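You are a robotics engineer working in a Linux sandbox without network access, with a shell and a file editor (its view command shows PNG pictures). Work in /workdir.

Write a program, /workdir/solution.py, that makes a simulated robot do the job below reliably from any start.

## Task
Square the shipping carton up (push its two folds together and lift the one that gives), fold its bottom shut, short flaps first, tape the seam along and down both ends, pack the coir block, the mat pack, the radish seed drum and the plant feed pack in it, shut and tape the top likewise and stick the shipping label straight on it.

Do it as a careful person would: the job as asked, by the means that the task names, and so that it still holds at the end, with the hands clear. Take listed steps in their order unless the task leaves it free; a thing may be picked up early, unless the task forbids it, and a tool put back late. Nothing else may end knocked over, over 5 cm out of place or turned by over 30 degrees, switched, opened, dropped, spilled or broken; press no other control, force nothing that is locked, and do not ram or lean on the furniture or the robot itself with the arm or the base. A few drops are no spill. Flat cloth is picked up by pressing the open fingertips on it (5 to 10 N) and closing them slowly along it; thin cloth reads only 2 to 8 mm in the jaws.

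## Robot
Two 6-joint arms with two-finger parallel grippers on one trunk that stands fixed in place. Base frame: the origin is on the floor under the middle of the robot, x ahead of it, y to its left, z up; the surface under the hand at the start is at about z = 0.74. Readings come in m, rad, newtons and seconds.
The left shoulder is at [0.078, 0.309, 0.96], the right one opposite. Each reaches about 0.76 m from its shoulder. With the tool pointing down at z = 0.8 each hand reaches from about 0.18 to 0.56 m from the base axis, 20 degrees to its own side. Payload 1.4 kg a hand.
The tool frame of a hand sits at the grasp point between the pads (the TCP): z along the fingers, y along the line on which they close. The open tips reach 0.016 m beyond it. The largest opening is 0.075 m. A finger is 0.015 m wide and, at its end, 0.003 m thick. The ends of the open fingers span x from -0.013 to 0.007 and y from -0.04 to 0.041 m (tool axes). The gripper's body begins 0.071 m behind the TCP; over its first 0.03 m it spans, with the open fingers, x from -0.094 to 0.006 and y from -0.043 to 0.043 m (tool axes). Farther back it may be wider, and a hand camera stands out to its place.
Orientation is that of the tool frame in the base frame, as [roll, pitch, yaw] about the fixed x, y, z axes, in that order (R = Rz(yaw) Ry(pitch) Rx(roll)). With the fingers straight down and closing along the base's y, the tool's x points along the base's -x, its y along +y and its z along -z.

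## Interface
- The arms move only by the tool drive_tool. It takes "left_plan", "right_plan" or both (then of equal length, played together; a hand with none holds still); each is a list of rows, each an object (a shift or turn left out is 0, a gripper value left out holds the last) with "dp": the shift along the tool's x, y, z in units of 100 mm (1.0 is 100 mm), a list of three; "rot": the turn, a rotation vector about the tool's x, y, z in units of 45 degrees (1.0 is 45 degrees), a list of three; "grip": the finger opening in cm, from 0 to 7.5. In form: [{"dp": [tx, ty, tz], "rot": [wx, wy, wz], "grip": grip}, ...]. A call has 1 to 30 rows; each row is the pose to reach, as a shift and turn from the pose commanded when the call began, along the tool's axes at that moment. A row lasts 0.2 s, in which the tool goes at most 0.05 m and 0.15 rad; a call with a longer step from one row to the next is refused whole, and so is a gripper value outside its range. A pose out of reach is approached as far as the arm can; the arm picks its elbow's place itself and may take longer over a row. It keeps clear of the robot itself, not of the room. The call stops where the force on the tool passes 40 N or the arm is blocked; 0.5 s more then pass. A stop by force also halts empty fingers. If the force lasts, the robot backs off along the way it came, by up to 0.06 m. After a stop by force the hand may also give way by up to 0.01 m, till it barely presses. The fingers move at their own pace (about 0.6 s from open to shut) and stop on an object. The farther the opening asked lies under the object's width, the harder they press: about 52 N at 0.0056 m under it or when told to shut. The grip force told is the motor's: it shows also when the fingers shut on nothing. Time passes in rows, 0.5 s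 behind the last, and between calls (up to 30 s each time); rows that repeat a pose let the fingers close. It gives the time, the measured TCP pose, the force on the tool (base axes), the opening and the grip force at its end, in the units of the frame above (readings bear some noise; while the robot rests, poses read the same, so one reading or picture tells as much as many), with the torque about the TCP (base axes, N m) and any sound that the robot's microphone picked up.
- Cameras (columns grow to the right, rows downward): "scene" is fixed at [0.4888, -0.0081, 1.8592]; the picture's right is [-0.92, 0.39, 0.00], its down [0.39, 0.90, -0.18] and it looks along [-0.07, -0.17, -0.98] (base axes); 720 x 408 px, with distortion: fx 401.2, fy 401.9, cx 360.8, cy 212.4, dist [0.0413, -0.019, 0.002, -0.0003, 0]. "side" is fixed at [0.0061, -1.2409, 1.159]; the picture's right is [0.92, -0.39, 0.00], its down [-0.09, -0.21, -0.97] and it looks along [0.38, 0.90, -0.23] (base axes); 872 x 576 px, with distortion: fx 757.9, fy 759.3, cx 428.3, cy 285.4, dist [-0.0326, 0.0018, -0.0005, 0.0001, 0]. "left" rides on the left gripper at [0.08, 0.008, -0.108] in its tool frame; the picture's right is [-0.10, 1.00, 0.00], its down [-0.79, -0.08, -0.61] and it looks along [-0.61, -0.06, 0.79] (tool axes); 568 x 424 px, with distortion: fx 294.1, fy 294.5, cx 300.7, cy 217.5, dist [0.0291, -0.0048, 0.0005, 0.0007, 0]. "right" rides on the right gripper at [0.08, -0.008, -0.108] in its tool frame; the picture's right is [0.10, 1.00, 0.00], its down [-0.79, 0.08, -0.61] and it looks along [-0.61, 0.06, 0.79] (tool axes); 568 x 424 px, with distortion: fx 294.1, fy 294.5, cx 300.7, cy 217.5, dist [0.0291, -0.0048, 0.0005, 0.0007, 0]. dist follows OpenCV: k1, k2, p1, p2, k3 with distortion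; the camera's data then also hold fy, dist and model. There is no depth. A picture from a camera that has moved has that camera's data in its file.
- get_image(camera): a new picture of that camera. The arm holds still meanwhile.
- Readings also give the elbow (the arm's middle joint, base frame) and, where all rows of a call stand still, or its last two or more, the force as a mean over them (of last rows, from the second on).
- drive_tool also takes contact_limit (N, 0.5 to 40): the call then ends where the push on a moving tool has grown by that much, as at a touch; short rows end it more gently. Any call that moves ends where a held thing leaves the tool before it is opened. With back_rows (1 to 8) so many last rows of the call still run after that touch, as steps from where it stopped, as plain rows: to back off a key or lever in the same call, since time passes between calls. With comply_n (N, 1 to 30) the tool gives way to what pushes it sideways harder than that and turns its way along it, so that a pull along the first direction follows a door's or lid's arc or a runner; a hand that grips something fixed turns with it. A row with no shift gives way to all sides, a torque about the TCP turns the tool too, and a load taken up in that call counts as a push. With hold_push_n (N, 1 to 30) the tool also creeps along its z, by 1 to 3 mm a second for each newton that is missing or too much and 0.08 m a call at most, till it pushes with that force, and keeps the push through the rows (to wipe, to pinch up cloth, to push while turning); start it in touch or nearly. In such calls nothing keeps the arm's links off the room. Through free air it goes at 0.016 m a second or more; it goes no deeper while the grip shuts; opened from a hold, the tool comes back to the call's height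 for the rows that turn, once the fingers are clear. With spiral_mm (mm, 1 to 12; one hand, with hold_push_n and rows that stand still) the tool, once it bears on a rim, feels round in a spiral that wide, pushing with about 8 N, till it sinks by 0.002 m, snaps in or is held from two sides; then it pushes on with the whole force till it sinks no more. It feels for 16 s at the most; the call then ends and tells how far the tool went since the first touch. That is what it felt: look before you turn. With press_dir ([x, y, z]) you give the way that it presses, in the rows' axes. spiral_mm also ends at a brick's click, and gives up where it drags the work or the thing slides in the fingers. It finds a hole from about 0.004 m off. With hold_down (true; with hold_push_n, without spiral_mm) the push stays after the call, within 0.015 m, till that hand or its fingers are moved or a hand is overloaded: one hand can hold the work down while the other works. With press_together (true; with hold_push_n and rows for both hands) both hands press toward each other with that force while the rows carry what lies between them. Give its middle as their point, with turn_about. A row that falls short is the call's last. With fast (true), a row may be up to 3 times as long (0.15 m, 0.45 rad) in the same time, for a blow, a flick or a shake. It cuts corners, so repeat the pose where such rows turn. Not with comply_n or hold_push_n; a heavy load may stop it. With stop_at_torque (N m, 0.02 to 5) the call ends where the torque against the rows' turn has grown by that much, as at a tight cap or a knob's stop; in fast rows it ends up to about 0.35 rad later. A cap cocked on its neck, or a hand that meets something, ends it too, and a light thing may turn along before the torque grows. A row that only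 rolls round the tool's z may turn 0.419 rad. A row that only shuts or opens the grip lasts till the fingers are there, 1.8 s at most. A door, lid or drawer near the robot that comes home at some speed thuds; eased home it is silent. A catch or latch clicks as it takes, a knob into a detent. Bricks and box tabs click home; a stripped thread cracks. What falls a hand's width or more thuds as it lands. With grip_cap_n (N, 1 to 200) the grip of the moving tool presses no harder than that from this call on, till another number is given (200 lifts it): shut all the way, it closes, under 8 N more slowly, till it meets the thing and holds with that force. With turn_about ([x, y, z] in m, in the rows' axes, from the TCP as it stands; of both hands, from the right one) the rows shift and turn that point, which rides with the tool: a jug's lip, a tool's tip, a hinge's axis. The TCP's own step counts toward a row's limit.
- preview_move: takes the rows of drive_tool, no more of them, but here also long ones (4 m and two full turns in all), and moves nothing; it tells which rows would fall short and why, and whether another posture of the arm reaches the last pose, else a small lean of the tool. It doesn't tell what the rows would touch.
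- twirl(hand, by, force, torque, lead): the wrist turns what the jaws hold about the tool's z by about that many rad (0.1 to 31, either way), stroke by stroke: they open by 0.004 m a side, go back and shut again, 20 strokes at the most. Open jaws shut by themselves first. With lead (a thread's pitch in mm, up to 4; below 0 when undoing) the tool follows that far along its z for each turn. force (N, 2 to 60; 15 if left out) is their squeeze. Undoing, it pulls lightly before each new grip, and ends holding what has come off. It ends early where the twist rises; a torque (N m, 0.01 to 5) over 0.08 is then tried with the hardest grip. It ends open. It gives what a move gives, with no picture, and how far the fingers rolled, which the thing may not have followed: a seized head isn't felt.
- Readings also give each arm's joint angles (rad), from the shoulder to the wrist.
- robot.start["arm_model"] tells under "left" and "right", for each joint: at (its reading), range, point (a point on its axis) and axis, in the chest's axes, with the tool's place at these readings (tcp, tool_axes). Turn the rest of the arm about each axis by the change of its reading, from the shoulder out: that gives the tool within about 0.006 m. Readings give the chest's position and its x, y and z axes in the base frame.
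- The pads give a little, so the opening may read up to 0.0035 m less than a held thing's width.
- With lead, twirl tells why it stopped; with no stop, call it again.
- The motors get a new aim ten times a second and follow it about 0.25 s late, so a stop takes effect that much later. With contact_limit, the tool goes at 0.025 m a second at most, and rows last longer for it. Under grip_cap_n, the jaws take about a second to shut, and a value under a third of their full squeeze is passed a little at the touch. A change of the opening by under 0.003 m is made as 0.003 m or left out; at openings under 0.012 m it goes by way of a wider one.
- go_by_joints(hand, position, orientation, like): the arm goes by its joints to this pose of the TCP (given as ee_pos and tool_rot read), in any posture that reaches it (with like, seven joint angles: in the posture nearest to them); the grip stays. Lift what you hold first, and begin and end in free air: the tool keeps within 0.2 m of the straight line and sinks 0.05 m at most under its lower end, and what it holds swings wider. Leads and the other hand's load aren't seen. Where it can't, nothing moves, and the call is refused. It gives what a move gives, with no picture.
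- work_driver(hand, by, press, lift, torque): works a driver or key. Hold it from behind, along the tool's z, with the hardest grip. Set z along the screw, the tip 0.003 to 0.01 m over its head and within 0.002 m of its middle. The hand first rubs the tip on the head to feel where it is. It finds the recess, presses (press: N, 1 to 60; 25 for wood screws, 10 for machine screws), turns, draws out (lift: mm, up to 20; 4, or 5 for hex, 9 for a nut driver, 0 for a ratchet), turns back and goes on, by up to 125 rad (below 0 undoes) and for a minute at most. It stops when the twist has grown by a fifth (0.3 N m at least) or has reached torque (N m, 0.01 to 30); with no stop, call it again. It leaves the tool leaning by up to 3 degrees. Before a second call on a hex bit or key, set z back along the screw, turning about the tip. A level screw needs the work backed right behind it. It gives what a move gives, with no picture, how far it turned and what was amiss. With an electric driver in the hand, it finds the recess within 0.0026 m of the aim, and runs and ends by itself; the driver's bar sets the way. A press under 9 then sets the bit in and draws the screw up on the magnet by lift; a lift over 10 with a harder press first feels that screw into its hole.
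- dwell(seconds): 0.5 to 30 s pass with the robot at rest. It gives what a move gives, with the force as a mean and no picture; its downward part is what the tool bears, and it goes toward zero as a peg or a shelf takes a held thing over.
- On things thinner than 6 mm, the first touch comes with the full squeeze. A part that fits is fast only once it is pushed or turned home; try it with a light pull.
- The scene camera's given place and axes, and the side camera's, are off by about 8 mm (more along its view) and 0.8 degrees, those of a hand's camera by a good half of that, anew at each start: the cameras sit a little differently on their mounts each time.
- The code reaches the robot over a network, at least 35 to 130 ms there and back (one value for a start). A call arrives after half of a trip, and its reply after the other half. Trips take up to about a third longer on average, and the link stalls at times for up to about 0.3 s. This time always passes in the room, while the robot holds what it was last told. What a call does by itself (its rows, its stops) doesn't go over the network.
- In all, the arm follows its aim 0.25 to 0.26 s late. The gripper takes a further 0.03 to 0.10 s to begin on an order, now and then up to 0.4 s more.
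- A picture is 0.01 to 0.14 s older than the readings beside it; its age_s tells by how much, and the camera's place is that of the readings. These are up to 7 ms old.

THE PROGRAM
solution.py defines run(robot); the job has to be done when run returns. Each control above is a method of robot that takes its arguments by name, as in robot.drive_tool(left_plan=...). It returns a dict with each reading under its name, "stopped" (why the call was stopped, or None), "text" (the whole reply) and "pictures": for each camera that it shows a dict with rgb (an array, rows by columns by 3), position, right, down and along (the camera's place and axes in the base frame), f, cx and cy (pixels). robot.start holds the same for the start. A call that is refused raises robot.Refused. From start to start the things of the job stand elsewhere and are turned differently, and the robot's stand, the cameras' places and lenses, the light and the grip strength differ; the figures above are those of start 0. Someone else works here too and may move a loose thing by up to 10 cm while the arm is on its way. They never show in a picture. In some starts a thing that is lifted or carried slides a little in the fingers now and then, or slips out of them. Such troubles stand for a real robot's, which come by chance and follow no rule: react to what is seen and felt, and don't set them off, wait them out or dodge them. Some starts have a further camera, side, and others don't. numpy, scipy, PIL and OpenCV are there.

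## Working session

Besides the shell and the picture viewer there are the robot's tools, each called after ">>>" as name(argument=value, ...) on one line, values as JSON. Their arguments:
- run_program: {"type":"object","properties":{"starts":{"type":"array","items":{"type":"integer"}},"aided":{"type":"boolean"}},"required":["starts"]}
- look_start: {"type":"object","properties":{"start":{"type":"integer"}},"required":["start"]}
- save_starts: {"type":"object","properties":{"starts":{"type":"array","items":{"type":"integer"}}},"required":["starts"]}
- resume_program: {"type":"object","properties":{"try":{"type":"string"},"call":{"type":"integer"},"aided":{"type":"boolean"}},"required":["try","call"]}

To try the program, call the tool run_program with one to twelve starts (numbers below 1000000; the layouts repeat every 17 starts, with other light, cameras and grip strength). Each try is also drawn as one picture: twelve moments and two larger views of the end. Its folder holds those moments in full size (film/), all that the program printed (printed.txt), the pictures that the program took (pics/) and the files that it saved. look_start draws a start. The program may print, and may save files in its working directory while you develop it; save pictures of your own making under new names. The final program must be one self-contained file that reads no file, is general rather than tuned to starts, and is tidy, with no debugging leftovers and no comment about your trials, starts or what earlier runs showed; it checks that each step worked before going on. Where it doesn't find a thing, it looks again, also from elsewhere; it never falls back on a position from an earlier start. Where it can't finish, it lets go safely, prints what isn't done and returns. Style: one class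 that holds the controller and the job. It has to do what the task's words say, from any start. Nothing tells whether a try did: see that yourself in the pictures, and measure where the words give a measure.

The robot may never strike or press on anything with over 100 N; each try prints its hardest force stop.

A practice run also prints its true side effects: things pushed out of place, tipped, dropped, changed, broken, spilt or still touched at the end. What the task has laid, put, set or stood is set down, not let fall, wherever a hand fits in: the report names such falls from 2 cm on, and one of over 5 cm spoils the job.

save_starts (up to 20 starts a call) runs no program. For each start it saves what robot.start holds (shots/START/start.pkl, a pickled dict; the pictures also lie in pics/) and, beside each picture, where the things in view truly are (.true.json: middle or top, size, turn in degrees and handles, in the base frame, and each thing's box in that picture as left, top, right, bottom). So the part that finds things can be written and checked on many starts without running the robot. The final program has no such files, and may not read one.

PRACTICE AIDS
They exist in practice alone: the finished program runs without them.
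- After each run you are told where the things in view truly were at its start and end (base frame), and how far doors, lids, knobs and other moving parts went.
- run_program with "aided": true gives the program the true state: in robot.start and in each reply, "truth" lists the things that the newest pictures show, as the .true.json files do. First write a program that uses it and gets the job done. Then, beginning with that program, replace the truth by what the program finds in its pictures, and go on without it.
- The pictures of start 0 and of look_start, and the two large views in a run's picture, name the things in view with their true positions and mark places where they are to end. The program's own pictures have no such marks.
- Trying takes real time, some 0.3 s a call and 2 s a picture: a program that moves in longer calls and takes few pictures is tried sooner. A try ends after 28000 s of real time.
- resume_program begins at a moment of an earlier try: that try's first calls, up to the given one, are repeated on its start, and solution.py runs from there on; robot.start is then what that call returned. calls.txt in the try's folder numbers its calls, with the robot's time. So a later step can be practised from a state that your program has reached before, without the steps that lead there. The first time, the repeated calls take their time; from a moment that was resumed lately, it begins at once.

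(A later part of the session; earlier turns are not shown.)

```bash
cd /workdir && cat src/50_find.py src/78_label.py
```

```text
    # ------------------------------------------------------------ finding the things

    def spot(self, name, views, reach=None, leeway=0.0):
        """Looks for a thing in pictures, anywhere or within reach of where it last was, and notes where it is."""
        known = self.things.get(name)
        others = [box for other, thing in self.things.items() if other != name for box in solid(thing)
                  if name == "table" or name != "carton" and getattr(thing, "angle", 90) > 5]

        def allowed(p):
            on_table = self.inside_table(p) > -0.02 if self.table and name not in ("table", "leaflet") else p[:, 0] > 0
            return on_table & (norm(p - known.p) < reach) if reach else on_table

        def masked(view):
            """Leaves the other things out, except where this one stood in front of them."""
            mask = bare = without(view, others).open
            if reach:
                points = np.vstack([lattice(part, 3) for part in solid(known)])
                in_front = [box for box in others if behind(view.p, points, [box]).any()]
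                mask = np.maximum(bare, without(view, in_front).open - without(view, solid(known)).open)
            return changed(view, open=mask, bare=bare)

        found = search(list(map(masked, views)), LOOKS[name], self.table_z + {"gun": 0.029, "carton": 0.006}.get(name, 0),
                       allowed, range(-60, 61, 8) if name in ("table", "leaflet") else range(0, 360, 15))
        sure = found.score > SURE[name] and found.seen > (0.2 if name in ("table", "leaflet") else 0.7)
        log('   spot', self.tell_spot(name, found, sure))
        if sure and name == "table":
            self.table = found
        elif sure and not (leeway and norm(found.p - known.p) < leeway):
            self.things[name] = Record(kind=name, p=found.p, R=found.R, **({"angle": 2, "flaps": {}} if name == "carton" else {}))
        return sure

    def spot_best(self, name, *sets, **options):
        return any(self.spot(name, views, **options) for views in sets)

    def hunt(self, name):
        """Looks for a thing from above, and then all over the table with the hands' cameras."""
        self.stow(*SIDE)
        views = [self.look("scene")]
        if self.spot(name, views):
            return
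        guess = self.things[name].p if name in self.things else vec(0.4, {"gun": -0.5, "feeder": 0.4}.get(name, 0), self.table_z)
        points = [(hand, vec(*arm_foot(hand)[:2], self.table_z) + far * rot(Z, side * azimuth)[:, 0])
                  for (hand, side), (far, azimuth) in product(SIDE.items(), ((0.4, -40), (0.55, -20), (0.3, 0), (0.5, 15), (0.42, 40), (0.38, 70)))]
        for hand, point in sorted(points, key=lambda item: norm(item[1] - guess)):
            with suppress(Trouble):
                self.stow(OTHER[hand])
                self.aim_camera(hand, point, point - arm_foot(hand) - 0.5 * Z, 0.38)
                views.append(self.look(hand))
                if self.spot(name, views[-1:]) or self.mounts[hand].any() and self.spot(name, views):
                    return
        raise Trouble(f"the {name} is nowhere to be seen")

    def survey(self):
        """Finds everything on the table, and calibrates arms and cameras on the flat carton."""
        self.stow(*SIDE)
        views = [self.first_view, self.look("scene")]
        for name in LOOKS:
            self.spot(name, views)
        if "carton" not in self.things:
            self.hunt("carton")
        for hand in SIDE:
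            for way in self.survey_poses(hand, 12):
                with suppress(Trouble):
                    self.travel(**{hand: way})
                    views.append(self.look(hand))
            self.stow(hand)
        for _ in range(2):
            self.orient_flat_carton(views)
            fit = self.calibrate(views)
        log('   calibrated', fit)
        if fit < 0.6:
            raise Trouble("the pictures of the flat carton do not agree")
        missing = [name for name in LOOKS if name != "carton" and not self.spot_best(name, views[:2], views)]
        for name in missing:
            self.things.pop(name, None)
            self.hunt(name)

    def orient_flat_carton(self, views):
        """The slit between the upper flaps lies off the middle, away from the fold that gives."""
        carton = self.things["carton"]
        slits = vec(*product(np.linspace(0.02, 0.04, 21), (-0.11, -0.09, -0.07, 0.07, 0.09, 0.11), (0.005,))).reshape(21, 6, 3)
        depth = np.zeros(2)
        for view, k in product(views, (0, 1)):
            pixels = project(view, carton.p + slits @ (carton.R @ rot(Z, 180 * k)).T)
            if sample(view.open, pixels).all() and (view.camera == "scene" or self.mounts[view.camera].any()):
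                light = sample(view.tints[..., 0], pixels).mean(1)
                depth[k] += np.median(light) - light.min()
        log('   slit', depth)
        self.things["carton"] = changed(carton, R=carton.R @ rot(Z, 180 * (depth[0] > depth[1])))

    def fit_carton(self, views, guess, reaches):
        """Fits the carton's place, squareness and loose flaps to its outline. Its score is the share of the outline that shows."""
        loose = [(wall, end) for wall in WALLS for end in (-1, 1) if end not in self.taped and guess.angle > 5]
        spread = np.r_[0.03, 0.03, 0.002, 15, 0.5 if self.taped or guess.angle < 5 else 15, [6] * len(loose)]
        others = [box for name, thing in self.things.items() if name != "carton" for box in solid(thing)]

        def model(x):
            carton = changed(guess, R=rot(Z, x[3]) @ guess.R, angle=guess.angle + x[4])
            low = min(plate.centre @ carton.R[2] - np.abs(carton.R[2] @ plate.axes) @ plate.half
                      for key, plate in carton_plates(carton).items() if key in WALLS or key in loose and abs(carton.R[2, 1]) > 0.5)
            carton.p = vec(*guess.p[:2], self.table_z - low + CARD * (bool(self.taped) and carton.R[2, 1] > 0.5)) + x[:3]
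            carton.flaps = guess.flaps | {key: guess.flaps.get(key, 0) + turn for key, turn in zip(loose, x[5:])}
            return carton, placed(carton_plates(carton).values(), carton.p, carton.R)

        def misses(x):
            boxes = model(x)[1]
            return np.concatenate([((project(view, spots(boxes, which, local)) - found) * normal).sum(1)
                                   for view, which, local, found, normal in matches])

        x = np.zeros(len(spread))
        for reach in reaches:
            boxes, matches, count = model(x)[1], [], 1
            for view in views:
                which, local, normal = outline(view, boxes)
                points = spots(boxes, which, local)
                pixels = project(view, points)
                offset, fall = find_steps(view, pixels, normal, reach if view.camera in SIDE else max(reach / 2.5, 3))
                shown = ~behind(view.p, points, others) & (sample(view.open, pixels + vec(-5, 0, 5)[:, None, None] * normal).min(0) > 0.5)
                good, count = shown & (fall > 0.18), count + shown.sum()
                matches.append((view, which[good], local[good], (pixels + offset[:, None] * normal)[good], normal[good]))
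            x = improve(misses, x, spread, reach / 4, 0.15)
        return changed(model(x)[0], score=np.sum(np.abs(misses(x)) < 2) / count, count=count)

    def find_carton(self, views, before):
        """Finds the carton as the last step should have left it or, failing that, as it may be instead."""
        expected, reaches = self.things["carton"], (24, 14, 8, 5, 3)

        def anywhere(guess):
            points = np.vstack([lattice(plate._replace(half=plate.half * (0.93, 0.93, 0)), 3)[::3] for plate in carton_plates(guess).values()])
            found = search(views, [("card", points @ guess.R.T)], guess.p[2], lambda p: norm(p - guess.p) < 0.2, range(-60, 61, 10))
            return self.fit_carton(views, changed(guess, p=found.p, R=found.R @ guess.R) if found.score else guess, reaches)

        best = self.fit_carton(views, expected, reaches)
        if best.score < 0.75:
            guesses = [expected, before]
            if abs(expected.R[2, 2]) > 0.5:
                guesses += [changed(expected, angle=angle, p=vec(*expected.p[:2], self.table_z + CARD + WIDTH / 2 * sin(angle))) for angle in (20, 40, 60)]
            fits = [best, self.fit_carton(views, before, reaches), *map(anywhere, guesses)]
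            log('   guesses', [round(fit.score, 2) for fit in fits])
            best = max(fits, key=lambda fit: fit.score + 0.03 * (fit is fits[0]))
        log('   carton', self.tell_carton(best))
        if best.score < 0.45:
            raise Trouble("the carton is not to be made out")
        self.things["carton"] = best

    def watch(self, hand):
        self.aim_camera(hand, self.things["carton"].p, vec(0.4, -0.65 * SIDE[hand], -0.65), 0.36)

    def observe(self, before):
        """Looks at the carton from both sides and from above, and finds the loose things anew."""
        for hand in sorted(SIDE, key=lambda hand: self.aim(hand).p[2]):
            self.watch(hand)
        views = [self.look(camera) for camera in self.mounts]
        self.find_carton(views, before)
        for name in ("gun", *GOODS):
            if name in self.things:
                self.spot_best(name, views[-1:], views, reach=0.16, leeway=0.025)
        if len(self.taped) == 2:
            self.label = self.find_label(views)

    def confirm(self, name, *hands):
        """Just before hands meet a thing, looks whether it is still there."""
        known = self.things[name]
        if self.rehearsal:
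            return known
        views = [self.look(camera) for camera in (*hands, "scene")]
        if name == "carton":
            found = self.fit_carton(views, known, (10, 5, 3))
            log('   confirm', self.tell_carton(found))
            if found.count > 40 and (found.score < 0.35 or norm(found.p - known.p) > 0.01):
                raise Trouble("the carton has moved")
            return known
        found = trace(views[0], known) if name in GOODS else None
        log('   confirm', found and self.tell_spot(name, changed(found, seen=1), found.score > 0.85))
        if found and found.score > 0.85:
            self.things[name] = found
        elif not self.spot(name, views, 0.16):
            self.tries[name] += 1
            if self.tries[name] % 2:
                self.missed = name
                raise Trouble(f"the {name} is not where it was")
        elif norm(self.things[name].p - known.p) > 0.02:
            raise Trouble(f"the {name} has moved")
        return self.things[name]

    # ------------------------------------------------------------ the label

    @staticmethod
    def peel_poses(middle, R, bend, azimuth, flip):
        """Tool poses that pinch the end of a flat label, bent up by bend, and peel it off."""
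        bend, azimuth, flip = (np.reshape(a, (-1, 1)) for a in (bend, azimuth, flip))
        chord = (bend + 10 * cos(bend)) * vec(0.03, 0.19, 0.4, 0.7, 1, 1)
        span = LABEL[0] - vec(0.013, 0.015, 0.015, 0.014, 0.013, 0.013)
        tip = np.stack([LABEL[0] / 2 - span * cos(chord), -np.clip(azimuth / 2400, -0.022, 0.022) + 0 * chord,
                        span * sin(chord) + vec(0, 0, 0, 0, 0, 0.04)], -1)
        tool = R @ rot(Y, bend + 0 * chord) @ rot(Z, azimuth) @ np.column_stack([Y, Z, X]) @ rot(Z, flip)
        return middle + tip @ R.T - tool @ TIP, tool

    def label_plan(self, hand, place):
        """A grasp that serves both at the feeder and on the carton."""
        feeder = self.things["feeder"]

        def plan(grasp):
            bend = np.arange(20, 71, 5)
            cost = ((bend - 35) / 25) ** 2 + (grasp[0] / 60) ** 2
            take, put = (self.rate(hand, *self.peel_poses(middle, R, bend, *grasp), 0.02, cost, (name,), ("arm",))[0] for middle, R, name
                         in ((feeder.p + feeder.R @ vec(-0.026, 0, FEEDER[2]), feeder.R, "feeder"), (place, self.lid().R, "carton")))
            return Record(cost=take.cost + put.cost, hand=hand, take=take.ways, put=put.ways)

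        return cheapest(plan, product(range(-60, 61, 15), (0, 180)))

    def press_pose(self, hand, points):
        """Poses of two fingertips that press on points of the lid."""
        way, tilt, flip = (a[:, None] for a in grid(range(-120, 121, 15), range(0, 61, 10), (0, 180)))
        R = self.lid().R @ leaning(way, tilt + np.zeros(len(points)), way + flip)
        return self.rate(hand, points + 0.003 * Z - R @ TIP, R, 0.036, (sin(way) ** 2 + (tilt / 40) ** 2)[:, 0], ("carton",))[0].ways

    def stick_label(self):
        """One hand peels the label off and rolls it onto the carton; the other holds it there and presses it on."""
        lid, feeder = self.lid(), self.things["feeder"]
        place = lid.at(0, 0.02, CARD / 2)
        plan = cheapest(lambda hand: self.label_plan(hand, place), SIDE)
        hand, other, first = plan.hand, OTHER[plan.hand], plan.take[0]
        self.stow(other)
        self.travel(**{hand: Way(first.p + feeder.R @ vec(-0.015, 0, 0.035), first.R, 0.065)})
        self.confirm("feeder", hand)
        self.move(0.04, **{hand: first})
        self.settle(hand)
        self.set_grip(hand, 0.04)
        self.move(0.04, **{hand: plan.take[1]._replace(grip=0.012)})
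        self.set_grip(hand, 0)
        self.move(0.04, **{hand: plan.take[2:]})
        last = plan.take[-1]
        loose = feeder.p + feeder.R @ vec(0.02, 0, FEEDER[2] + 0.06)
        self.arms[hand].held = np.r_[(loose - last.p) @ last.R, 0.045][None]
        self.travel(**{hand: plan.put[-1]})
        self.settle(hand)
        self.move(0.03, **{hand: plan.put[-2:0:-1]})
        self.arms[hand].held = np.zeros((0, 4))
        above, way = self.press_pose(other, place + 0.03 * lid.R[:, 0] + vec(0.03, 0)[:, None] * Z)
        self.travel(**{other: above._replace(grip=0.036)})
        self.move(0.05, **{other: [way, way._replace(push=-10 * Z)]})
        self.set_grip(hand, 0.015)
        self.shift(hand, -0.04 * lid.R[:, 0], 0.03)
        self.stow(hand)
        self.lift_off(other, 0.015)
        dabs = self.press_pose(other, place + np.linspace(0.05, -0.05, 9)[:, None] * lid.R[:, 0])
        self.travel(**{other: dabs[0]._replace(p=dabs[0].p + 0.015 * Z)})
        self.move(0.07, **{other: [Way(way.p + up * Z, way.R, None, -force * Z) for way in dabs
                                   for up, force in ((0.01, 0), (0, 0), (0, 9), (0, 0), (0.01, 0))]})
        self.lift_off(other)

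    def find_label(self, views):
        """The label, if it lies on the lid."""
        lid = self.lid()
        found = search(views, [("white", rim(*LABEL - 0.006, 0)), ("-white", rim(*LABEL + 0.01, 0))], lid.p[2] + CARD / 2,
                       lambda p: norm(p - lid.p) < 0.08)
        log('   check label', found.score, found.score and ((found.p - lid.p) @ lid.R).round(3), found.score and wrap(heading(found.R[:, 0]) - lid.yaw, 180))
        return found if found.score > 0.5 else None
```

```bash
cd /workdir && cat dev.py; cat S; cat bx; cat tl; cat rs; cat mk; cat fin; cat ed.py; ls runs | tail -12
```

```text
# ======== DEV ========
import pickle, time, traceback, zlib
LOG = None
def log(*a):
    global LOG
    if LOG is None: LOG = open('log.txt', 'w')
    if not QUIET: print(*[np.round(x, 3).tolist() if isinstance(x, (np.ndarray, float, tuple, list)) else x for x in a], file=LOG, flush=True)
QUIET = []
mm = lambda v: ','.join(str(int(round(x * 1000))) for x in v)
NAMES = {'gun': 'green tape gun', 'feeder': 'label feeder', 'carton': 'shipping carton'}
class Spy:
    def __init__(s, robot): s.r = robot; s.n = 0; s.T = {}; s.start = robot.start; s.Refused = robot.Refused; s.now = {}; s.fake = type(robot).__name__ == 'Fake'; s.take(robot.start)
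    def take(s, r):
        s.now = {t['name'].replace('shipping carton ', ''): t | {'n': s.n} for t in r.get('truth') or []}; s.T.update(s.now)
    def __getattr__(s, k):
        def f(**kw):
            s.n += 1; r = getattr(s.r, k)(**kw); s.take(r); return r
        return f
def true_thing(T, k):
    t = T.get(NAMES.get(k, k))
    if not t: return None
    R = rot(Z, t['yaw'] + 90 * (k in ('feeder', 'leaflet'))); p = vec(*t['centre'][:2], t['foot_top_z'][0])
    if k == 'carton': return Record(kind=k, angle=2, flaps={}, R=R, p=p + .006 * Z + 0.075 * R[:, 0])
    return Record(kind=k, p=vec(*t['handles'][0]) if k == 'gun' else p - R @ vec(0.0965 * (k == 'leaflet'), 0, 0), R=R)
class Dev(Packer):
    def rehearse(s, *a):
        QUIET.append(1)
        try: return super().rehearse(*a)
        finally: QUIET.pop()
    def imagine(s, states):
        r = s.rehearsal; a = r.room, r.gap, r.apart; super().imagine(states); r.why = getattr(r, 'why', {})
        for k, x, y in zip('rga', a, (r.room, r.gap, r.apart)):
            if y < x: r.why[k] = ''.join(h[0] for h in states) + next(' %s:%d' % (f.name, f.lineno) for f in traceback.extract_stack()[::-1] if f.name not in ('imagine', 'move', 'play', 'travel', 'go', 'shift', 'lift_off'))
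    def imagine_carton(s):
        r = s.rehearsal; a = r.gap; super().imagine_carton(); r.why = getattr(r, 'why', {})
        if r.gap < a: r.why['c'] = round(r.gap, 3).item(), int(r.carton.angle), mm(r.carton.p)
    def send(s, paths, options):
        try: super().send(paths, options)
        except Trouble: s.tell(paths); raise
    def play(s, states, **o):
        super().play(states, **o); s.rehearsal or s.tell(states)
    def tell(s, paths):
        l = s.reading; o = ''
        for h in paths:
            a, b = s.pose(h), s.aim(h)
            o += f" {h[0].upper()} {mm(a.p)} e{mm(a.p - b.p)} r{norm(unspin(a.R @ b.R.T)) / DEG:.0f} F{mm(vec(*l[h + '_ft_force']) / 1000)} g{1000 * s.gap(h):.0f}"
            L = s.arms[h].load; t = L and s.robot.now.get(NAMES.get(L.thing.kind, L.thing.kind))
            if t:
                R = a.R @ L.R.T; p = a.p - R @ L.p
                o += f" [{mm((t['handles'][0] - p if L.thing.kind == 'gun' else t['centre'] - p - R[:, 2] * GOODS[L.thing.kind][2] / 2) @ R)} t{t['tilt']}" + (f" c{mm((t['centre'] - p) @ R)}]" if L.thing.kind == 'gun' else ']')
        log(f" {s.robot.n} {l['clock']:.0f}s{o}")
        for k, v in l.items():
            if not (k.startswith(('left_', 'right_', 'chest')) or k in ('text', 'clock', 'pictures', 'truth', 'arm_model') or 'joints allow' in k or 'stopped in' in k or 'stops so far' in k or v is None or v == 'rip'): log('    !', k, ':', str(v))
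        s.box()
    def box(s):
        T = s.robot.T; f = lambda k: '%d' % T[k]['now'] if k in T else '.'
        o = ' '.join(e[0] + ':' + ','.join(f(f'{w} {e} flap') for w in ('left', 'right', 'front', 'back')) for e in ('bottom', 'top')) + ' w' + f('left wall' if 'left wall' in T else 'right wall')
        b = T.get('shipping carton')
        if b: o += f" {b['centre']} y{b['yaw']:.0f} t{b['tilt']}"
        if T and o != getattr(s, '_o', None): log('      box', o)
        s._o = o
    def tell_spot(s, k, f, sure):
        t = true_thing(s.robot.T, k); o = f"{k[:4]} {f.score:.2f}/{f.seen:.1f}" + ' NO' * (not sure)
        per = 360 if k in ('gun', 'feeder') else 180 if k not in GOODS or GOODS[k][0] > GOODS[k][1] else 1e-3 if 'drum' in k else 90
        return o + ('' if not f.score else f" err {mm((f.p - t.p) @ t.R)} {wrap(heading(f.R[:, 0]) - heading(t.R[:, 0]), per):.0f}" if t else f" at {mm(f.p[:2])} {heading(f.R[:, 0]):.0f}")
    def tell_carton(s, c):
        T = {k: t for k, t in s.robot.T.items() if t.get('n', 0) > s.robot.n - 6}; P = dict(zip(carton_plates(c), placed(carton_plates(c).values(), c.p, c.R)))
        E = [P[w].centre - T[n]['centre'] for w in WALLS for n in [w + ' wall' if w != 'front' else 'shipping carton'] if n in T]; s.box()
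        return (f"{c.score:.2f}/{c.count} at {mm(c.p)} y{heading(c.R[:, 0]):.0f} w{c.angle:.0f} " + ' '.join(','.join('%d' % c.flaps.get((w, e), 0) for w in ('left', 'right', 'front', 'back')) for e in (-1, 1))
                + (f" err {mm(np.mean(E, 0))} max {np.abs(E).max() * 1000:.0f}" if E else ''))
    def where(s, e): return ' '.join(f.name + ':%d' % f.lineno for f in traceback.extract_tb(e.__traceback__)[1:])
    def look(s, camera):
        v = super().look(camera); s.keep(v); return v
    def keep(s, v):
        if not s.robot.fake: open(f'view{s.robot.n:04d}_{v.camera}.pk', 'wb').write(zlib.compress(pickle.dumps((changed(v, tints=None, warmth=None, maps={}), s.state() | {'T': s.robot.T})), 1))
    def pic(s, *cs):
        for c in cs:
            try: s.robot.get_image(camera=c)
            except s.robot.Refused: pass
        s.box()
    def state(s): return {k: v for k, v in vars(s).items() if k not in ('robot', 'first_view', 'reading')} | {'zones': {}, 'reading': {k: v for k, v in s.reading.items() if k.startswith(('left_', 'right_', 'clock'))}}
    def mark(s, name):
        if 'side' in s.robot.start['pictures'] or getattr(s, '_side', 0): s._side = 1; s.pic('side')
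        log('==', s.robot.n, name); open(f'mark_{s.robot.n}.pk', 'wb').write(zlib.compress(pickle.dumps((s.robot.n, name, s.state(), s.robot.T))))
        if globals().get('STOP', '~') in name: raise SystemError('stop')
def run(robot):
    t0 = time.time(); spy = Spy(robot); C = globals().get('Dry', Dev)
    try:
        if 'STATE' in globals():
            s = C.__new__(C); spy.n, name, st, T = pickle.loads(zlib.decompress(STATE)); vars(s).update(globals().get('NEW', {}) | st); s.robot = spy; spy.T = T
            if spy.fake:
                for h in SIDE: robot.setp(h, *s.arms[h].command); robot.st[h + '_finger_gap'] = s.gap(h)
            if s.work: s.zones['work'] = s.rehearse(Packer.closing_steps, s.work)
            else: s.plan_work()
            s.work_on(); s.stow(*SIDE)
        else:
            s = C(spy); s.keep(s.first_view); s.do_job()
        if s.label: log('DONE')
    except Exception as e:
        log('EXC', repr(e), Dev.where(0, e)); s.pic('side', 'scene')
    finally:
        log('real', round(time.time() - t0), 'cpu', round(time.process_time()), 'clock', s.reading['clock'])
#!/bin/bash
# S [run] : step-level log of the last (or given) run
d=$(ls -d /workdir/runs/${1:-}* | tail -1); grep -E "^(>>|==|TROUBLE|EXC|DONE|real)|   (carton|confirm|guesses|work|squaring|calibrated|check)|stopped :" $d/log.txt | sed 's/^== \([0-9]*\).*/   =\1/; s/(the readings are from after the stop)//; s/play:[0-9]* //g; s/send:[0-9]* *//g; s/a move was cut short: //' | grep -v "! stopped" | cut -c1-${CUT:-170}
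#!/bin/bash
# bx RUN : true carton state at the end of each step
d=$(ls -d /workdir/runs/${1:-}* | tail -1); awk '/^>>/{t=$0} /  box /{b=$0} /^TROUBLE/{x=" !"} /^==/{sub(/ *box /,"",b); print $2, substr(t,4,34) x, b; x=""}' $d/log.txt | sed 's/the //g; s/, /,/g; s/0\././g'
#!/bin/bash
d=$(ls -d /workdir/runs/${1:-}* | tail -1); sed -n '/check roller/,/check tape\|TROUBLE/p' $d/log.txt | grep -E "^   (roll|hover|landed|check)|TROUB|box" | sed 's/0\.0*\([1-9]\)/.\0/g; s/\.0\././g; s/, /,/g; s/b:[0-9,-]* //' | tr -s ' ' | tr '\n' '|'; echo
#!/usr/bin/env python3
# rs RUN MARK : writes st.py (state for a resume) and tells the call number
import sys,pickle,glob,zlib
d=glob.glob(f'/workdir/runs/{sys.argv[1]}*')[0]; b=open(f'{d}/mark_{sys.argv[2]}.pk','rb').read()
open('/workdir/st.py','w').write(f'STATE={b!r}\n'); print(d,'call',pickle.loads(zlib.decompress(b))[0])
#!/bin/bash
# mk STARTS|- job files : builds the dev solution.py and dry-runs it
cd /workdir; cat src/[0-8]*.py > lib.py; cat lib.py dev.py ${@:2} > solution.py; [ $1 = - ] && python3 -m py_compile solution.py || ./dry.py $1 2>&1 | tail -${TAIL:-6}
#!/bin/bash
# builds the final solution.py
cd /workdir; cat src/*.py | grep -vE '^\s*(log\(|self\.pic\(|self\.lab\(|self\.mark\()' > solution.py; python3 -m py_compile solution.py; wc solution.py
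import glob
def sub(old,new,n=1):
    F=[f for f in glob.glob('/workdir/src/*.py')+['/workdir/dev.py'] if old in open(f).read()]
    c=sum(open(f).read().count(old) for f in F)
    if c!=n: print('!!! MATCHES',c,old[:70]); return
    for f in F: t=open(f).read(); open(f,'w').write(t.replace(old,new))
def put(name,new):
    """replaces a whole def"""
    import re
    for f in glob.glob('/workdir/src/*.py'):
        t=open(f).read(); m=re.search(r'^( *)def '+name+r'\(.*\n((\1 .*)?\n)*',t,re.M)
        if m:
            old=m.group(0).rstrip('\n'); new=new.strip('\n')
            open(f,'w').write(t.replace(old,new) if new else t.replace(m.group(0),'')); return
    print('!!! NO DEF',name)
067_start5
068_start5
069_start5
070_start5
071_start10
071_start2
071_start3
071_start4
071_start6
071_start7
071_start8
071_start9
```

```bash
cd /workdir && ./bx 071_start4; ./S 071_start4 | tail -42 | cut -c1-150
```

```text
80  b:0,0,0,0 t:0,0,0,0 w2 [.447,-.131,.739] y-108 t0
101 moving mat pack aside b:0,0,0,0 t:0,0,0,0 w2 [.447,-.131,.739] y-108 t0
122 moving plant feed pack aside b:0,0,0,0 t:0,0,0,0 w2 [.447,-.131,.739] y-108 t0
143 laying tape gun ready b:0,0,0,0 t:0,0,0,0 w2 [.447,-.131,.739] y-108 t0
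171 squaring carton b:0,0,0,0 t:0,0,0,0 w2 [.442,-.139,.739] y-108 t0
189 sliding flat carton b:0,0,0,0 t:0,0,0,0 w2 [.436,-.129,.739] y-101 t0
217 squaring carton b:0,0,0,0 t:0,0,0,0 w80 [.444,-.129,.739] y-103 t0
234 standing carton bottom up at - b:0,0,1,-17 t:1,0,0,0 w79 [.396,-.094,.739] y-96 t0
255 standing carton bottom up at - ! b:0,0,1,-15 t:1,0,0,0 w77 [.391,-.098,.739] y-99 t0
274 standing carton bottom up at - ! b:0,0,1,-15 t:1,0,0,0 w80 [.399,-.093,.739] y-109 t0
291 standing carton bottom up at - b:0,0,1,-15 t:1,0,1,0 w91 [.318,-.007,.864] y-89 t90
309 standing carton bottom up at - b:0,0,0,-15 t:1,0,0,0 w83 [.364,-.031,.864] y-90 t90
334 folding bottom's short flaps b:84,81,0,-18 t:1,0,1,0 w87 [.363,-.036,.864] y-91 t90
352 standing carton bottom up at - b:84,81,-1,-18 t:1,0,0,0 w87 [.408,-.106,.864] y-19 t90
376 folding bottom's long flaps b:87,87,53,53 t:1,0,1,1 w89 [.415,-.112,.864] y-15 t90
447 taping bottom ! b:90,90,90,90 t:1,0,1,1 w89 [.417,-.112,.864] y-15 t90
518 taping bottom ! b:90,90,90,90 t:1,0,2,1 w89 [.419,-.114,.864] y-15 t90
586 taping bottom ! b:90,90,90,90 t:1,0,0,1 w89 [.423,-.113,.864] y-14 t90
657 taping bottom ! b:90,90,90,90 t:1,0,1,0 w89 [.424,-.113,.864] y-14 t90
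725 taping bottom ! b:90,90,90,90 t:1,0,1,0 w89 [.426,-.114,.864] y-13 t90
   =352
>> folding the bottom's long flaps
   confirm 0.79/536 at 438,-35,865 y-20 w88 81,89,0,-19 2,-2,1,0 err 1,0,1 max 2
   carton 0.85/509 at 440,-39,863 y-15 w90 81,89,53,54 0,0,1,0 err 4,-2,-1 max 5
   =376
>> taping the bottom
   confirm None
   confirm 0.87/214 at 439,-38,864 y-15 w90 81,89,51,52 1,0,1,0 err 3,-1,0 max 3
   check roller [0.0, -0.008, 0.001] 0.8010404
TROUBLE the roller has left its track tape:1903 tape_seam:1611 roll_tape:1579 press:1570 roller_miss:1547
   carton 0.85/470 at 440,-37,865 y-15 w89 90,89,90,90 0,0,2,3 err 2,1,1 max 3
   =447
>> taping the bottom
   confirm None
   confirm 0.90/174 at 440,-38,864 y-15 w90 90,89,85,87 1,0,1,3 err 2,0,0 max 3
   check roller [0.0, -0.009, -0.001] 0.8054237
TROUBLE the roller has left its track tape:1903 tape_seam:1611 roll_tape:1579 press:1570 roller_miss:1547
   carton 0.84/491 at 440,-38,866 y-15 w89 90,89,85,87 0,0,3,2 err 2,1,2 max 3
   =518
>> taping the bottom
   confirm None
   confirm 0.88/177 at 441,-40,864 y-15 w90 90,89,85,85 1,0,2,2 err 2,0,0 max 2
   check roller [0.0, 0.022, 0.0] 0.802014
TROUBLE the roller has left its track tape:1903 tape_seam:1611 roll_tape:1579 press:1570 roller_miss:1547
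   carton 0.81/494 at 443,-39,864 y-14 w90 90,89,89,90 0,2,2,2 err 2,0,0 max 3
   =586
>> taping the bottom
   confirm None
   confirm 0.90/174 at 444,-39,864 y-14 w90 90,89,85,87 1,2,1,2 err 2,0,0 max 3
   check roller [0.0, -0.008, -0.002] 0.8177701
TROUBLE the roller has left its track tape:1903 tape_seam:1611 roll_tape:1579 press:1570 roller_miss:1547
   carton 0.82/474 at 444,-39,864 y-14 w89 90,89,90,90 1,1,3,1 err 2,-1,0 max 3
   =657
>> taping the bottom
   confirm None
   confirm 0.89/168 at 444,-39,864 y-14 w90 90,89,85,87 1,1,1,-1 err 2,-1,0 max 3
   check roller [0.0, -0.009, 0.0] 0.81243664
TROUBLE the roller has left its track tape:1903 tape_seam:1611 roll_tape:1579 press:1570 roller_miss:1547
   carton 0.81/523 at 446,-39,865 y-13 w89 90,89,90,90 0,0,3,1 err 2,0,1 max 3
   =725
EXC taping the bottom does not work work_on:2007
real 1849 cpu 135 clock 1320.6
```

```bash
cd /workdir && awk '/^== 376/{p=1} /^== 447/{p=0} p' runs/071_start4/log.txt | sed -n '14,200p' | grep -v "^      box" | cut -c1-150 | tail -62 | head -50
```

```text
   roll -0.172 [0.12, 0.002, -0.045] [-0.0, -0.1, 0.9] -6,12,8 
 407 726s R 595,-74,1079 e-1,0,2 r1 F-2,-4,-8 g22 [-3,2,8 t90 c89,22,9]
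   roll -0.154 [0.121, 0.001, -0.027] [-0.0, -0.1, 0.7] -6,15,8 rip
 408 728s R 594,-73,1089 e1,0,-2 r1 F10,-3,-9 g22 [-3,2,8 t90 c91,23,8]
   roll -0.14 [0.121, 0.001, -0.017] [-0.0, -0.2, 0.8] -6,16,8 
 409 729s R 593,-73,1091 e1,-1,-4 r1 F8,-3,-10 g22 [-2,3,8 t90 c90,23,8]
   roll -0.136 [0.12, 0.001, -0.015] [-0.0, -0.2, 1.1] -6,17,8 
 410 732s R 571,-65,1125 e2,2,-7 r1 F16,0,2 g22 [-1,0,7 t90 c92,17,8]
   hover [0.002, -0.001, -0.005]
 411 733s R 568,-65,1121 e-1,1,9 r1 F12,0,3 g22 [-2,0,7 t90 c92,15,7]
   landed [0.097, 0.003, 0.015]
 412 735s R 570,-65,1118 e1,1,-3 r1 F-9,-1,2 g22 [-5,-2,7 t90 c89,14,7]
   roll -0.098 [0.097, 0.002, 0.014] [0.0, -0.1, 0.0] -8,17,8 
 413 736s R 551,-63,1119 e4,-3,1 r1 F10,0,10 g22 [-5,-1,7 t90 c89,15,7]
   roll -0.075 [0.08, -0.002, 0.014] [-0.2, -0.0, 0.0] -7,17,8 rip
 414 738s R 534,-57,1119 e3,-2,0 r1 F9,-1,9 g22 [-5,-1,7 t90 c89,15,7]
   roll -0.058 [0.062, -0.001, 0.014] [-0.3, 0.0, 0.0] -8,17,8 rip
 415 739s R 519,-53,1118 e2,-1,-1 r1 F9,0,9 g22 [-5,0,6 t90 c89,16,7]
   roll -0.044 [0.044, 0.0, 0.014] [-0.3, -0.0, 0.0] -8,17,8 rip
 416 740s R 514,-53,1118 e1,-2,-1 r1 F10,0,9 g22 [-5,-1,7 t90 c89,15,7]
   roll -0.04 [0.04, -0.001, 0.014] [-0.3, 0.0, 0.0] -8,17,8 
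 417 742s L 402,-28,950 e-3,2,1 r1 F-2,4,-4 g34
 418 748s L 456,24,951 e-1,2,-3 r1 F-11,0,0 g69
 419 750s L 455,24,925 e-2,1,-4 r1 F1,0,22 g69
 420 752s R 514,-52,1118 e1,-1,-1 r1 F8,1,8 g22 [-5,-1,7 t90 c88,15,6]
   roll -0.04 [0.039, -0.001, 0.014] [0.0, 0.0, 0.0] -8,17,8 
 421 753s R 488,-45,1118 e2,-2,0 r1 F7,-1,8 g22 [-6,-1,6 t90 c88,15,7]
   roll -0.016 [0.016, -0.001, 0.014] [0.0, 0.1, 0.0] -8,17,8 rip
 422 755s R 434,-30,1123 e-1,0,2 r0 F6,0,10 g22 [-7,0,6 t90 c87,15,6]
   roll 0.008 [-0.009, 0.0, 0.014] [0.1, 0.1, 0.0] -6,17,8 rip
 423 757s R 382,-16,1123 e-1,-1,2 r0 F6,0,9 g22 [-7,1,6 t90 c86,17,6]
   roll 0.032 [-0.035, -0.001, 0.014] [0.2, 0.2, 0.0] -4,17,8 rip
 424 760s R 332,-2,1118 e0,-1,2 r1 F5,1,8 g22 [-8,1,6 t91 c85,17,6]
   roll 0.056 [-0.056, 0.001, 0.014] [0.2, 0.1, 0.0] -3,16,8 rip
 425 761s R 290,8,1111 e-2,-1,2 r1 F5,2,8 g22 [-9,1,6 t91 c85,18,5]
   roll 0.075 [-0.077, 0.001, 0.014] [0.3, 0.1, 0.0] -2,15,8 rip
 426 763s R 237,0,1024 e-27,-17,-79 r18 F1,-1,-2 g22 [-7,-2,6 t76 c87,15,7]
    ! heard : snap
TROUBLE the roller has left its track tape:1903 tape_seam:1611 roll_tape:1579 press:1570 roller_miss:1547
 427 765s R 235,2,1020 e-3,2,-4 r1 F0,-1,0 g22 [-6,-1,6 t75 c88,16,7]
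 428 766s R 235,-1,1066 e-2,0,2 r1 F0,1,-10 g22 [-6,-3,5 t77 c87,13,7]
 430 775s R 387,-666,820 e0,-1,2 r0 F-7,12,-4 g22 [-7,2,-1 t0 c86,19,0]
 431 777s R 387,-667,771 e0,-2,4 r0 F1,-1,0 g22 [-6,3,0 t0 c88,20,0]
 432 778s R 384,-667,765 e-3,-2,-2 r1 F-1,2,5 g22 [-5,3,0 t1 c89,21,2]
 433 779s R 378,-667,757 e-9,-3,-10 r3 F0,1,4 g52 [0,1,7 t0 c94,18,11]
 434 781s R 381,-667,818 e-6,-2,-9 r2 F1,-2,-4 g52
 435 783s L 456,20,932 e1,-3,8 r3 F-7,1,4 g69 R 379,-667,816 e-2,0,-1 r0 F-4,6,0 g52
 436 784s L 456,20,932 e1,-3,8 r3 F-7,0,4 g69
 437 785s L 453,23,965 e-2,0,0 r2 F-1,-1,-4 g69
 438 789s L 319,389,1023 e1,-1,3 r1 F5,0,5 g69
```

```bash
cd /workdir && for s in 4 10 2 7 9; do echo "S$s"; awk '/check roller/{n++} n>=1 && n<=2' runs/071_start$s/log.txt | grep -E "^   (roll|landed|check)|TROUB" | awk '/check tape|TROUB/{print; n++; if(n>=2) exit; next} /check roller/ || /landed/ || /roll -0.17|roll -0.136|roll -0.098|roll -0.04 |roll 0.09|roll 0.14|roll 0.171/' | sed 's/0\.0*\([1-9]\)/.\0/g; s/\.0\././g; s/, /,/g' | sed 's/\[[^]]*\] \(-\?[0-9]*,\)/\1/' | tr -s ' ' | tr '\n' '|' | cut -c1-1200; echo; done
```

```text
S4
 check roller [0.0,-.008,.001] .8010404| landed [.082,.003,.011]| landed [.119,-0.0,-.052]| roll -.172 [.118,-.001,-.043] -5,6,8 rip| roll -.172 [.121,0.0,-.05] -5,9,8 | roll -.172 [.12,.002,-.045] -6,12,8 | roll -.136 [.12,.001,-.015] -6,17,8 | landed [.097,.003,.015]| roll -.098 [.097,.002,.014] -8,17,8 | roll -.04 [.04,-.001,.014] -8,17,8 | roll -.04 [.039,-.001,.014] -8,17,8 |TROUBLE the roller has left its track tape:1903 tape_seam:1611 roll_tape:1579 press:1570 roller_miss:1547| check roller [0.0,-.009,-.001] .8054237| landed [.08,.001,.008]| landed [.12,-.001,-.049]| roll -.172 [.113,-.003,-.045] -6,3,9 rip| roll -.136 [.12,-.002,-.014] -7,15,9 | landed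 [.097,.002,.015]| roll -.098 [.098,.002,.014] -8,15,9 | roll -.04 [.035,-0.0,.014] -9,15,9 rip| roll -.04 [.032,-0.0,.014] -9,15,9 |TROUBLE the roller has left its track tape:1903 tape_seam:1611 roll_tape:1579 press:1570 roller_miss:1547|

S10
 check roller [0.0,-.012,0.0] .78378147| landed [.084,0.0,.009]| landed [.119,0.0,-.055]| roll -.172 [.118,-.001,-.048] -5,5,12 rip| roll -.172 [.121,.002,-.048] -6,9,12 | roll -.172 [.121,.003,-.043] -6,12,12 | roll -.136 [.12,-0.0,-.014] -7,20,12 | landed [.099,.005,.015]| roll -.098 [.093,-0.0,.014] -9,20,12 | roll -.04 [.042,0.0,.014] -9,20,12 | roll -.04 [.035,.001,.014] -11,20,12 |TROUBLE the roller has left its track tape:1903 tape_seam:1611 roll_tape:1579 press:1570 roller_miss:1547| check roller [0.0,-.01,-.004] .835432| landed [.084,.001,.009]| landed [.118,.003,-.052]| roll -.172 [.112,-0.0,-.046] -2,5,10 rip| roll -.136 [.12,-0.0,-.016] -3,17,10 | landed [.099,.005,.015]| roll -.098 [.097,.002,.014] -6,17,10 | roll -.04 [.039,-.001,.014] -6,17,10 | roll -.04 [.032,.001,.014] -9,16,10 | roll .094 [-.094,-.002,.014] -4,15,10 | landed [-.109,.004,-.011]| roll .147 [-.115,.001,-.01] -14,5,10 rip| roll .171 [-.121,.002,-.043] -21,-3,10 | check tape True 38 9.0 riprip ripriprip ripripripripriprip riprip|

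S2
 check roller [0.0,-.006,.001] .7006681| landed [.084,.003,.011]| landed [.118,-0.0,-.049]| roll -.172 [.119,-.001,-.045] -5,7,6 rip| roll -.136 [.12,-0.0,-.014] -6,15,6 | landed [.098,.002,.015]| roll -.098 [.087,-.006,.014] -8,15,6 | roll -.04 [.041,-0.0,.014] -8,15,6 rip| roll -.04 [.04,-0.0,.014] -9,15,6 | roll .094 [-.094,-.002,.014] -5,13,6 | landed [-.111,.004,-.009]| roll .147 [-.112,-0.0,-.011] -14,4,6 rip| roll .171 [-.113,-.005,-.041] -23,-5,6 | check tape True 38 9.0 ripriprip ripriprip ripripripripriprip riprip|

S7
 check roller [0.0,-.01,.001] .6959686| landed [.085,.004,.015]| landed [.111,.001,-.053]| roll -.172 [.119,.001,-.053] -1,14,10 | roll -.136 [.12,-0.0,-.016] -2,24,10 | landed [.098,.003,.015]| roll -.098 [.092,-.002,.014] -4,24,10 | roll -.04 [.041,-0.0,.014] -5,24,10 | roll -.04 [.038,.001,.014] -5,24,10 | roll .094 [-.095,-.002,.014] 1,22,10 | landed [-.111,.003,-.011]| roll .147 [-.119,.002,-.011] -8,12,10 rip| roll .171 [-.115,-.004,-.042] -17,4,11 | check tape True 38 9.0 rip ripriprip ripripripripriprip riprip| check roller [0.0,-.01,-.003] .65157956| landed [.084,.003,.012]| landed [.113,0.0,-.055]| roll -.172 [.116,0.0,-.055] 0,11,10 rip| roll -.136 [.121,.004,-.009] -1,21,10 rip| landed [.099,.007,.015]| roll -.098 [.095,.001,.014] -1,21,10 | roll -.04 [.04,-0.0,.014] -3,21,10 | roll -.04 [.039,0.0,.014] -3,21,10 | roll .094 [-.09,.002,.014] 2,20,10 | landed [-.113,.003,-.015]| roll .147 [-.12,0.0,-.018] -7,12,10 rip| roll .171 [-.121,.001,-.044] -10,8,10 snap,rip| check tape True 38 9.0 rip,ripriprip ripriprip ripripripripriprip riprip|

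S9
 check roller [0.0,-.005,.002] .7545257| landed [.084,.003,.01]| landed [.118,.001,-.053]| roll -.172 [.119,-0.0,-.052] -6,7,5 | roll -.136 [.12,.001,-.015] -6,10,5 rip| landed [.097,.004,.014]| roll -.098 [.097,.001,.014] -8,10,5 | roll -.04 [.041,.001,.014] -8,10,5 rip| roll -.04 [.037,.002,.014] -10,10,5 | roll .094 [-.095,-.002,.014] -7,8,5 | landed [-.113,.006,-.01]| roll .147 [-.12,.006,-.013] -14,1,5 rip| roll .171 [-.12,.005,-.041] -19,-4,5 | check tape True 38 7.0 ripriprip ripripriprip ripripripripriprip riprip|TROUBLE the flaps do not fold fold_flaps:1433 fold_pair:1405|
```

```bash
cd /workdir; ./bx 071_start6 | cut -c1-110; ./S 071_start6 | grep -A1 -E "TROUBLE|EXC|work" | cut -c1-150; grep -n "spot feed" runs/071_start6/log.txt
```

```text
79  b:0,0,0,0 t:0,0,0,0 w2 [.49,-.035,.749] y-81 t0
99 moving radish seed drum aside ! b:0,0,0,0 t:0,0,0,0 w2 [.49,-.035,.749] y-81 t0
120 moving mat pack aside b:0,0,0,0 t:0,0,0,0 w2 [.49,-.035,.749] y-81 t0
141 laying tape gun ready b:0,0,0,0 t:0,0,0,0 w2 [.49,-.035,.749] y-81 t0
159 sliding flat carton b:0,0,0,0 t:0,0,0,0 w2 [.46,-.079,.749] y-81 t0
187 squaring carton b:0,0,0,0 t:0,0,0,0 w80 [.463,-.075,.749] y-82 t0
205 standing carton bottom up at - b:0,0,0,1 t:0,0,0,0 w78 [.365,.016,.873] y-89 t90
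230 folding bottom's short flaps b:82,90,0,-1 t:0,0,3,0 w87 [.368,.006,.873] y-88 t90
248 standing carton bottom up at - b:82,87,0,-1 t:0,0,0,1 w87 [.409,-.073,.873] y-22 t90
271 folding bottom's long flaps b:87,87,53,53 t:0,0,0,1 w89 [.415,-.074,.873] y-22 t90
344 taping bottom b:90,90,90,90 t:0,0,1,0 w89 [.427,-.081,.873] y-20 t90
364 turning carton over b:90,90,90,90 t:0,1,0,0 w89 [.416,-.075,.855] y72 t90
384 turning carton over b:90,90,90,90 t:0,1,0,0 w89 [.413,-.07,.799] y160 t90
402 standing carton top up at -90  b:89,89,90,90 t:0,1,0,0 w89 [.365,-.003,.799] y91 t90
428 packing mat pack b:89,89,90,90 t:0,-1,0,0 w89 [.365,-.003,.799] y91 t90
451 packing coir block ! b:89,89,90,90 t:0,-1,0,0 w89 [.365,-.003,.799] y91 t90
466 packing coir block b:89,89,90,90 t:0,-1,0,0 w89 [.365,-.003,.799] y91 t90
489 packing coir block ! b:89,89,90,90 t:0,-1,0,0 w89 [.365,-.003,.799] y91 t90
504 packing coir block b:89,89,90,90 t:0,-1,0,0 w89 [.365,-.003,.799] y91 t90
527 packing coir block ! b:89,89,90,90 t:0,-1,0,0 w89 [.365,-.003,.799] y91 t90
   work [0.44, 0.0] -22 0.753 0.199 0.015 0.009 {'c': (0.02, 88, '440,0,873'), 'r': 'l tape_seam:1623', 'a': 'lr fold_pair:1394', 'g': 'lr tumble:1362
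   squaring [0.46, -0.16, 0.752] -80.0 0.356 0.976 0.097 0.012 0.087 {'c': (0.012, 135, '438,-34,802'), 'r': 'l carry_carton:1328', 'g': 'l slide:1226
--
TROUBLE the radish seed drum has moved relocate:1720 pick:1660 confirm:1211
   carton 0.89/406 at 500,-107,753 y-81 w2 0,0,0,0 0,0,0,0 err -2,3,-1 max 3
--
TROUBLE the coir block is not where it was pack:1752 relocate:1699 slide:1227 confirm:1209
   carton 0.76/533 at 439,0,798 y91 w90 90,90,90,90 0,-2,0,0 err -3,2,-1 max 3
--
TROUBLE the coir block is not where it was pack:1752 relocate:1699 slide:1227 confirm:1209
   guesses [0.74, 0.74, 0.74, 0.74]
--
TROUBLE the coir block is not where it was pack:1752 relocate:1699 slide:1227 confirm:1209
   carton 0.76/512 at 438,-1,799 y91 w90 90,90,90,90 0,-3,-1,0 err -3,1,0 max 3
--
EXC packing the coir block does not work work_on:2007
real 1170 cpu 117 clock 932.8
7:   spot feed 1.00/1.0 at 524,262 10
45:   spot feed 0.97/1.0 err 2,-2,-1 -0
```

```bash
cd /workdir && cat off.py | head -60; python3 - <<'E'
import glob,pickle,zlib,re
import sys; sys.path.insert(0,'.')
from off import *
for f in sorted(glob.glob('runs/071_start6/mark_*.pk'),key=lambda f:int(re.findall(r'mark_(\d+)',f)[0])):
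    n=int(re.findall(r'mark_(\d+)',f)[0])
    s=mark('071_start6',n)
    t=s.robot.T.get('label feeder'); print(n,t['centre'],t['yaw'],t['tilt'],t['n'])
E
```

```text
"""offline helpers: from off import *"""
import glob,os,json,sys
os.chdir('/workdir')
exec(compile(''.join(open(f).read() for f in sorted(glob.glob('src/[0-8]*.py')))+open('dev.py').read(),'/workdir/lib.py','exec'))
os.system('rm -f v/a.png; cat src/[0-8]*.py dev.py > lib.py')
np.set_printoptions(precision=3,suppress=True,linewidth=200)
def log(*a): print(*[np.round(x,3).tolist() if isinstance(x,(np.ndarray,float)) else x for x in a])
def load(f):
    v,st=pickle.loads(zlib.decompress(open(f,'rb').read())); s=Packer.__new__(Packer); vars(s).update(st)
    for a in s.arms.values(): a.error=np.r_[a.error,0][:13]
    v.open=v.open.astype(np.float32); v.tints=relative_tints(v,s.table_z); v.maps={}; v.warmth=warmth(v.rgb); s.rehearsal=None
    return s,v
def views(d,cam=''): return sorted(glob.glob(f'runs/{d}/view*{cam}.pk'))
def shot(n):
    return Packer(Record(start=pickle.load(open(f'shots/{n}/start.pkl','rb'))))
def truth(n): return {t['name']:t for f in glob.glob(f'shots/{n}/pics/*.true.json') for t in json.load(open(f))['things']}
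def mont(ims,cols,w,out='v/a.png'):
    ims=[cv2.resize(i,(w,int(i.shape[0]*w/i.shape[1])),interpolation=cv2.INTER_AREA if w<i.shape[1] else cv2.INTER_CUBIC) for i in ims]; h=max(i.shape[0] for i in ims)
    ims=[np.pad(i,((0,h-i.shape[0]),(0,0),(0,0))) for i in ims]; ims+=[ims[0]*0]*(-len(ims)%cols)
    cv2.imwrite(out,np.vstack([np.hstack(ims[i:i+cols]) for i in range(0,len(ims),cols)])[...,::-1])
def masked(v):
    im=v.rgb.copy(); cv2.drawContours(im,cv2.findContours(v.open.astype(np.uint8),cv2.RETR_LIST,cv2.CHAIN_APPROX_NONE)[0],-1,(0,255,255),1); return im
def dots(im,P,col=(255,0,0),r=1):
    for p in np.reshape(P,(-1,2)): cv2.circle(im,np.round(p*16).astype(int).tolist(),int(r*16),col,-1,cv2.LINE_AA,4)
    return im
def text(im,t): cv2.putText(im,str(t),(4,22),0,0.7,(255,255,0),2); return im
def scene(n):
    """a Dev controller for a layout, filled from truth, arms stowed"""
    s=shot(n); s.__class__=Dev; T={k.replace('shipping carton ',''):t for k,t in truth(n).items()}
    s.robot=Record(T=T,fake=True); s.things={k:true_thing(T,k) for k in LOOKS if true_thing(T,k)}; s.table_z=min(t['foot_top_z'][0] for t in T.values() if 'foot_top_z' in t)
    for h in SIDE: s.arms[h].q=vec(-75*DEG,-.35,2,.9,np.pi/2,0)
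    return s
SCENES=pickle.load(open('scenes.pk','rb'))
def full(n):
    s=shot(n); s.table_z,th=SCENES[n]; s.things=dict(th); s.table=s.things.pop('table')
    for h in SIDE: s.arms[h].q=vec(-75*DEG,-.35,2,.9,np.pi/2,0)
    return s
def mark(r,n):
    _,name,st,T=pickle.loads(zlib.decompress(open(glob.glob(f'runs/{r}*/mark_{n}.pk')[0],'rb').read())); s=Packer.__new__(Packer); vars(s).update(st); s.T=T; return sTraceback (most recent call last):
  File "<stdin>", line 7, in <module>
AttributeError: 'Packer' object has no attribute 'robot'
```

```bash
cd /workdir && cat >> off.py <<'E'
def marks(r):
    import re
    return sorted(int(re.findall(r'mark_(\d+)',f)[0]) for f in glob.glob(f'runs/{r}/mark_*.pk'))
E
python3 - <<'E'
from off import *
o=None
for n in marks('071_start6'):
    s=mark('071_start6',n)
    t=s.T.get('label feeder'); c=s.T['coir block']; x=(t['centre'],t['yaw'],t['tilt'],c['centre'])
    if x!=o: print(n,x)
    o=x
E
grep -n "turn \|spot coir\|confirm coir\|confirm None" runs/071_start6/log.txt | tail -22 | cut -c1-80; awk '/^== 344/{p=1} /^== 364/{p=0} p' runs/071_start6/log.txt | head -14 | cut -c1-130
```

```text
79 ([0.509, 0.243, 0.784], -81.0, 0, [0.769, 0.169, 0.763])
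466 ([0.374, 0.263, 0.802], -103.0, 84, [0.769, 0.169, 0.763])
457:turn [60] [15] [30] 2.474 8.873
475:   spot coir 0.85/1.0 err -1,-6,-1 1
500:   spot coir 0.85/1.0 err -1,-6,-1 0
534:   spot coir 0.84/1.0 err -1,-6,-1 0
545:   confirm coir 0.56/1.0 NO err -8,-33,-1 -10
546:   spot coir 0.55/0.8 NO err 49,36,-1 -83
561:   spot coir 0.84/1.0 err -1,-6,-1 0
567:   spot coir 0.85/1.0 err -1,-6,-1 1
575:   confirm coir 0.50/1.0 NO err -3,-31,-1 3
576:   spot coir 0.55/0.8 NO err 50,33,-1 -82
585:   spot coir 0.84/1.0 err -1,-6,-1 -0
596:   confirm coir 0.50/1.0 NO err -5,-32,-1 2
597:   spot coir 0.55/0.8 NO err 50,32,-1 -81
613:   spot coir 0.84/1.0 err -1,-6,-1 0
619:   spot coir 0.84/1.0 err -1,-6,-1 1
627:   confirm coir 0.56/1.0 NO err -7,-32,-1 -7
628:   spot coir 0.56/0.8 NO err 45,37,-1 79
637:   spot coir 0.84/1.0 err -1,-6,-1 -0
648:   confirm coir 0.57/1.0 NO err -8,-32,-1 -10
649:   spot coir 0.57/0.8 NO err 47,36,-1 -87
664:   spot coir 0.84/1.0 err -1,-6,-1 1
670:   spot coir 0.84/1.0 err -1,-6,-1 1
== 344 taping the bottom
   park False [0.517, -0.541, 0.775] 51.48 0.044 0.375 0.052
>> turning the carton over
turn [70] [10] [15] 0.856 2.518
 345 627s L 483,105,873 e-1,0,-4 r1 F1,0,2 g0
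 346 632s R 409,-121,866 e-2,-1,-7 r2 F1,-1,4 g58
   confirm 0.87/293 at 452,-9,874 y-20 w89 90,90,90,90 1,0,0,0 err -1,0,1 max 3
 352 635s L 483,104,875 e-1,-1,-1 r0 F8,1,-3 g0 R 413,-120,875 e2,0,2 r0 F0,0,-6 g58
 353 637s L 475,80,870 e0,-1,-7 r1 F12,11,-4 g0 R 419,-97,876 e-1,-1,4 r1 F-9,-15,6 g58
      box b:90,90,90,90 t:0,0,0,1 w89 [0.433, -0.083, 0.873] y-19 t90
 354 643s L 464,87,853 e-4,0,-4 r1 F3,10,2 g0 R 410,-92,861 e5,-4,7 r1 F-7,-10,6 g58
      box b:90,90,90,90 t:0,1,0,0 w89 [0.417, -0.075, 0.858] y-106 t91
 355 644s L 467,91,853 e0,3,-4 r0 F0,0,3 g0 R 408,-93,857 e3,-5,3 r1 F-4,-3,4 g58
      box b:90,90,90,90 t:0,1,0,0 w89 [0.416, -0.075, 0.855] y72 t90
```

```bash
cd /workdir && python3 - <<'E'
from off import *
F=views('071_start6','scene'); ims=[]
import re
for f in F:
    n=int(re.findall(r'view(\d+)',f)[0])
    if n in range(180,460):
        s,v=load(f); c=project(v,vec(0.47,0.2,0.78)).astype(int)
        ims.append(text(cv2.resize(np.pad(v.rgb,((100,100),(100,100),(0,0)))[c[1]+10:c[1]+190,c[0]+10:c[0]+190],(200,200)),n))
print(len(ims)); mont(ims,7,200)
E
```

```text
25
```

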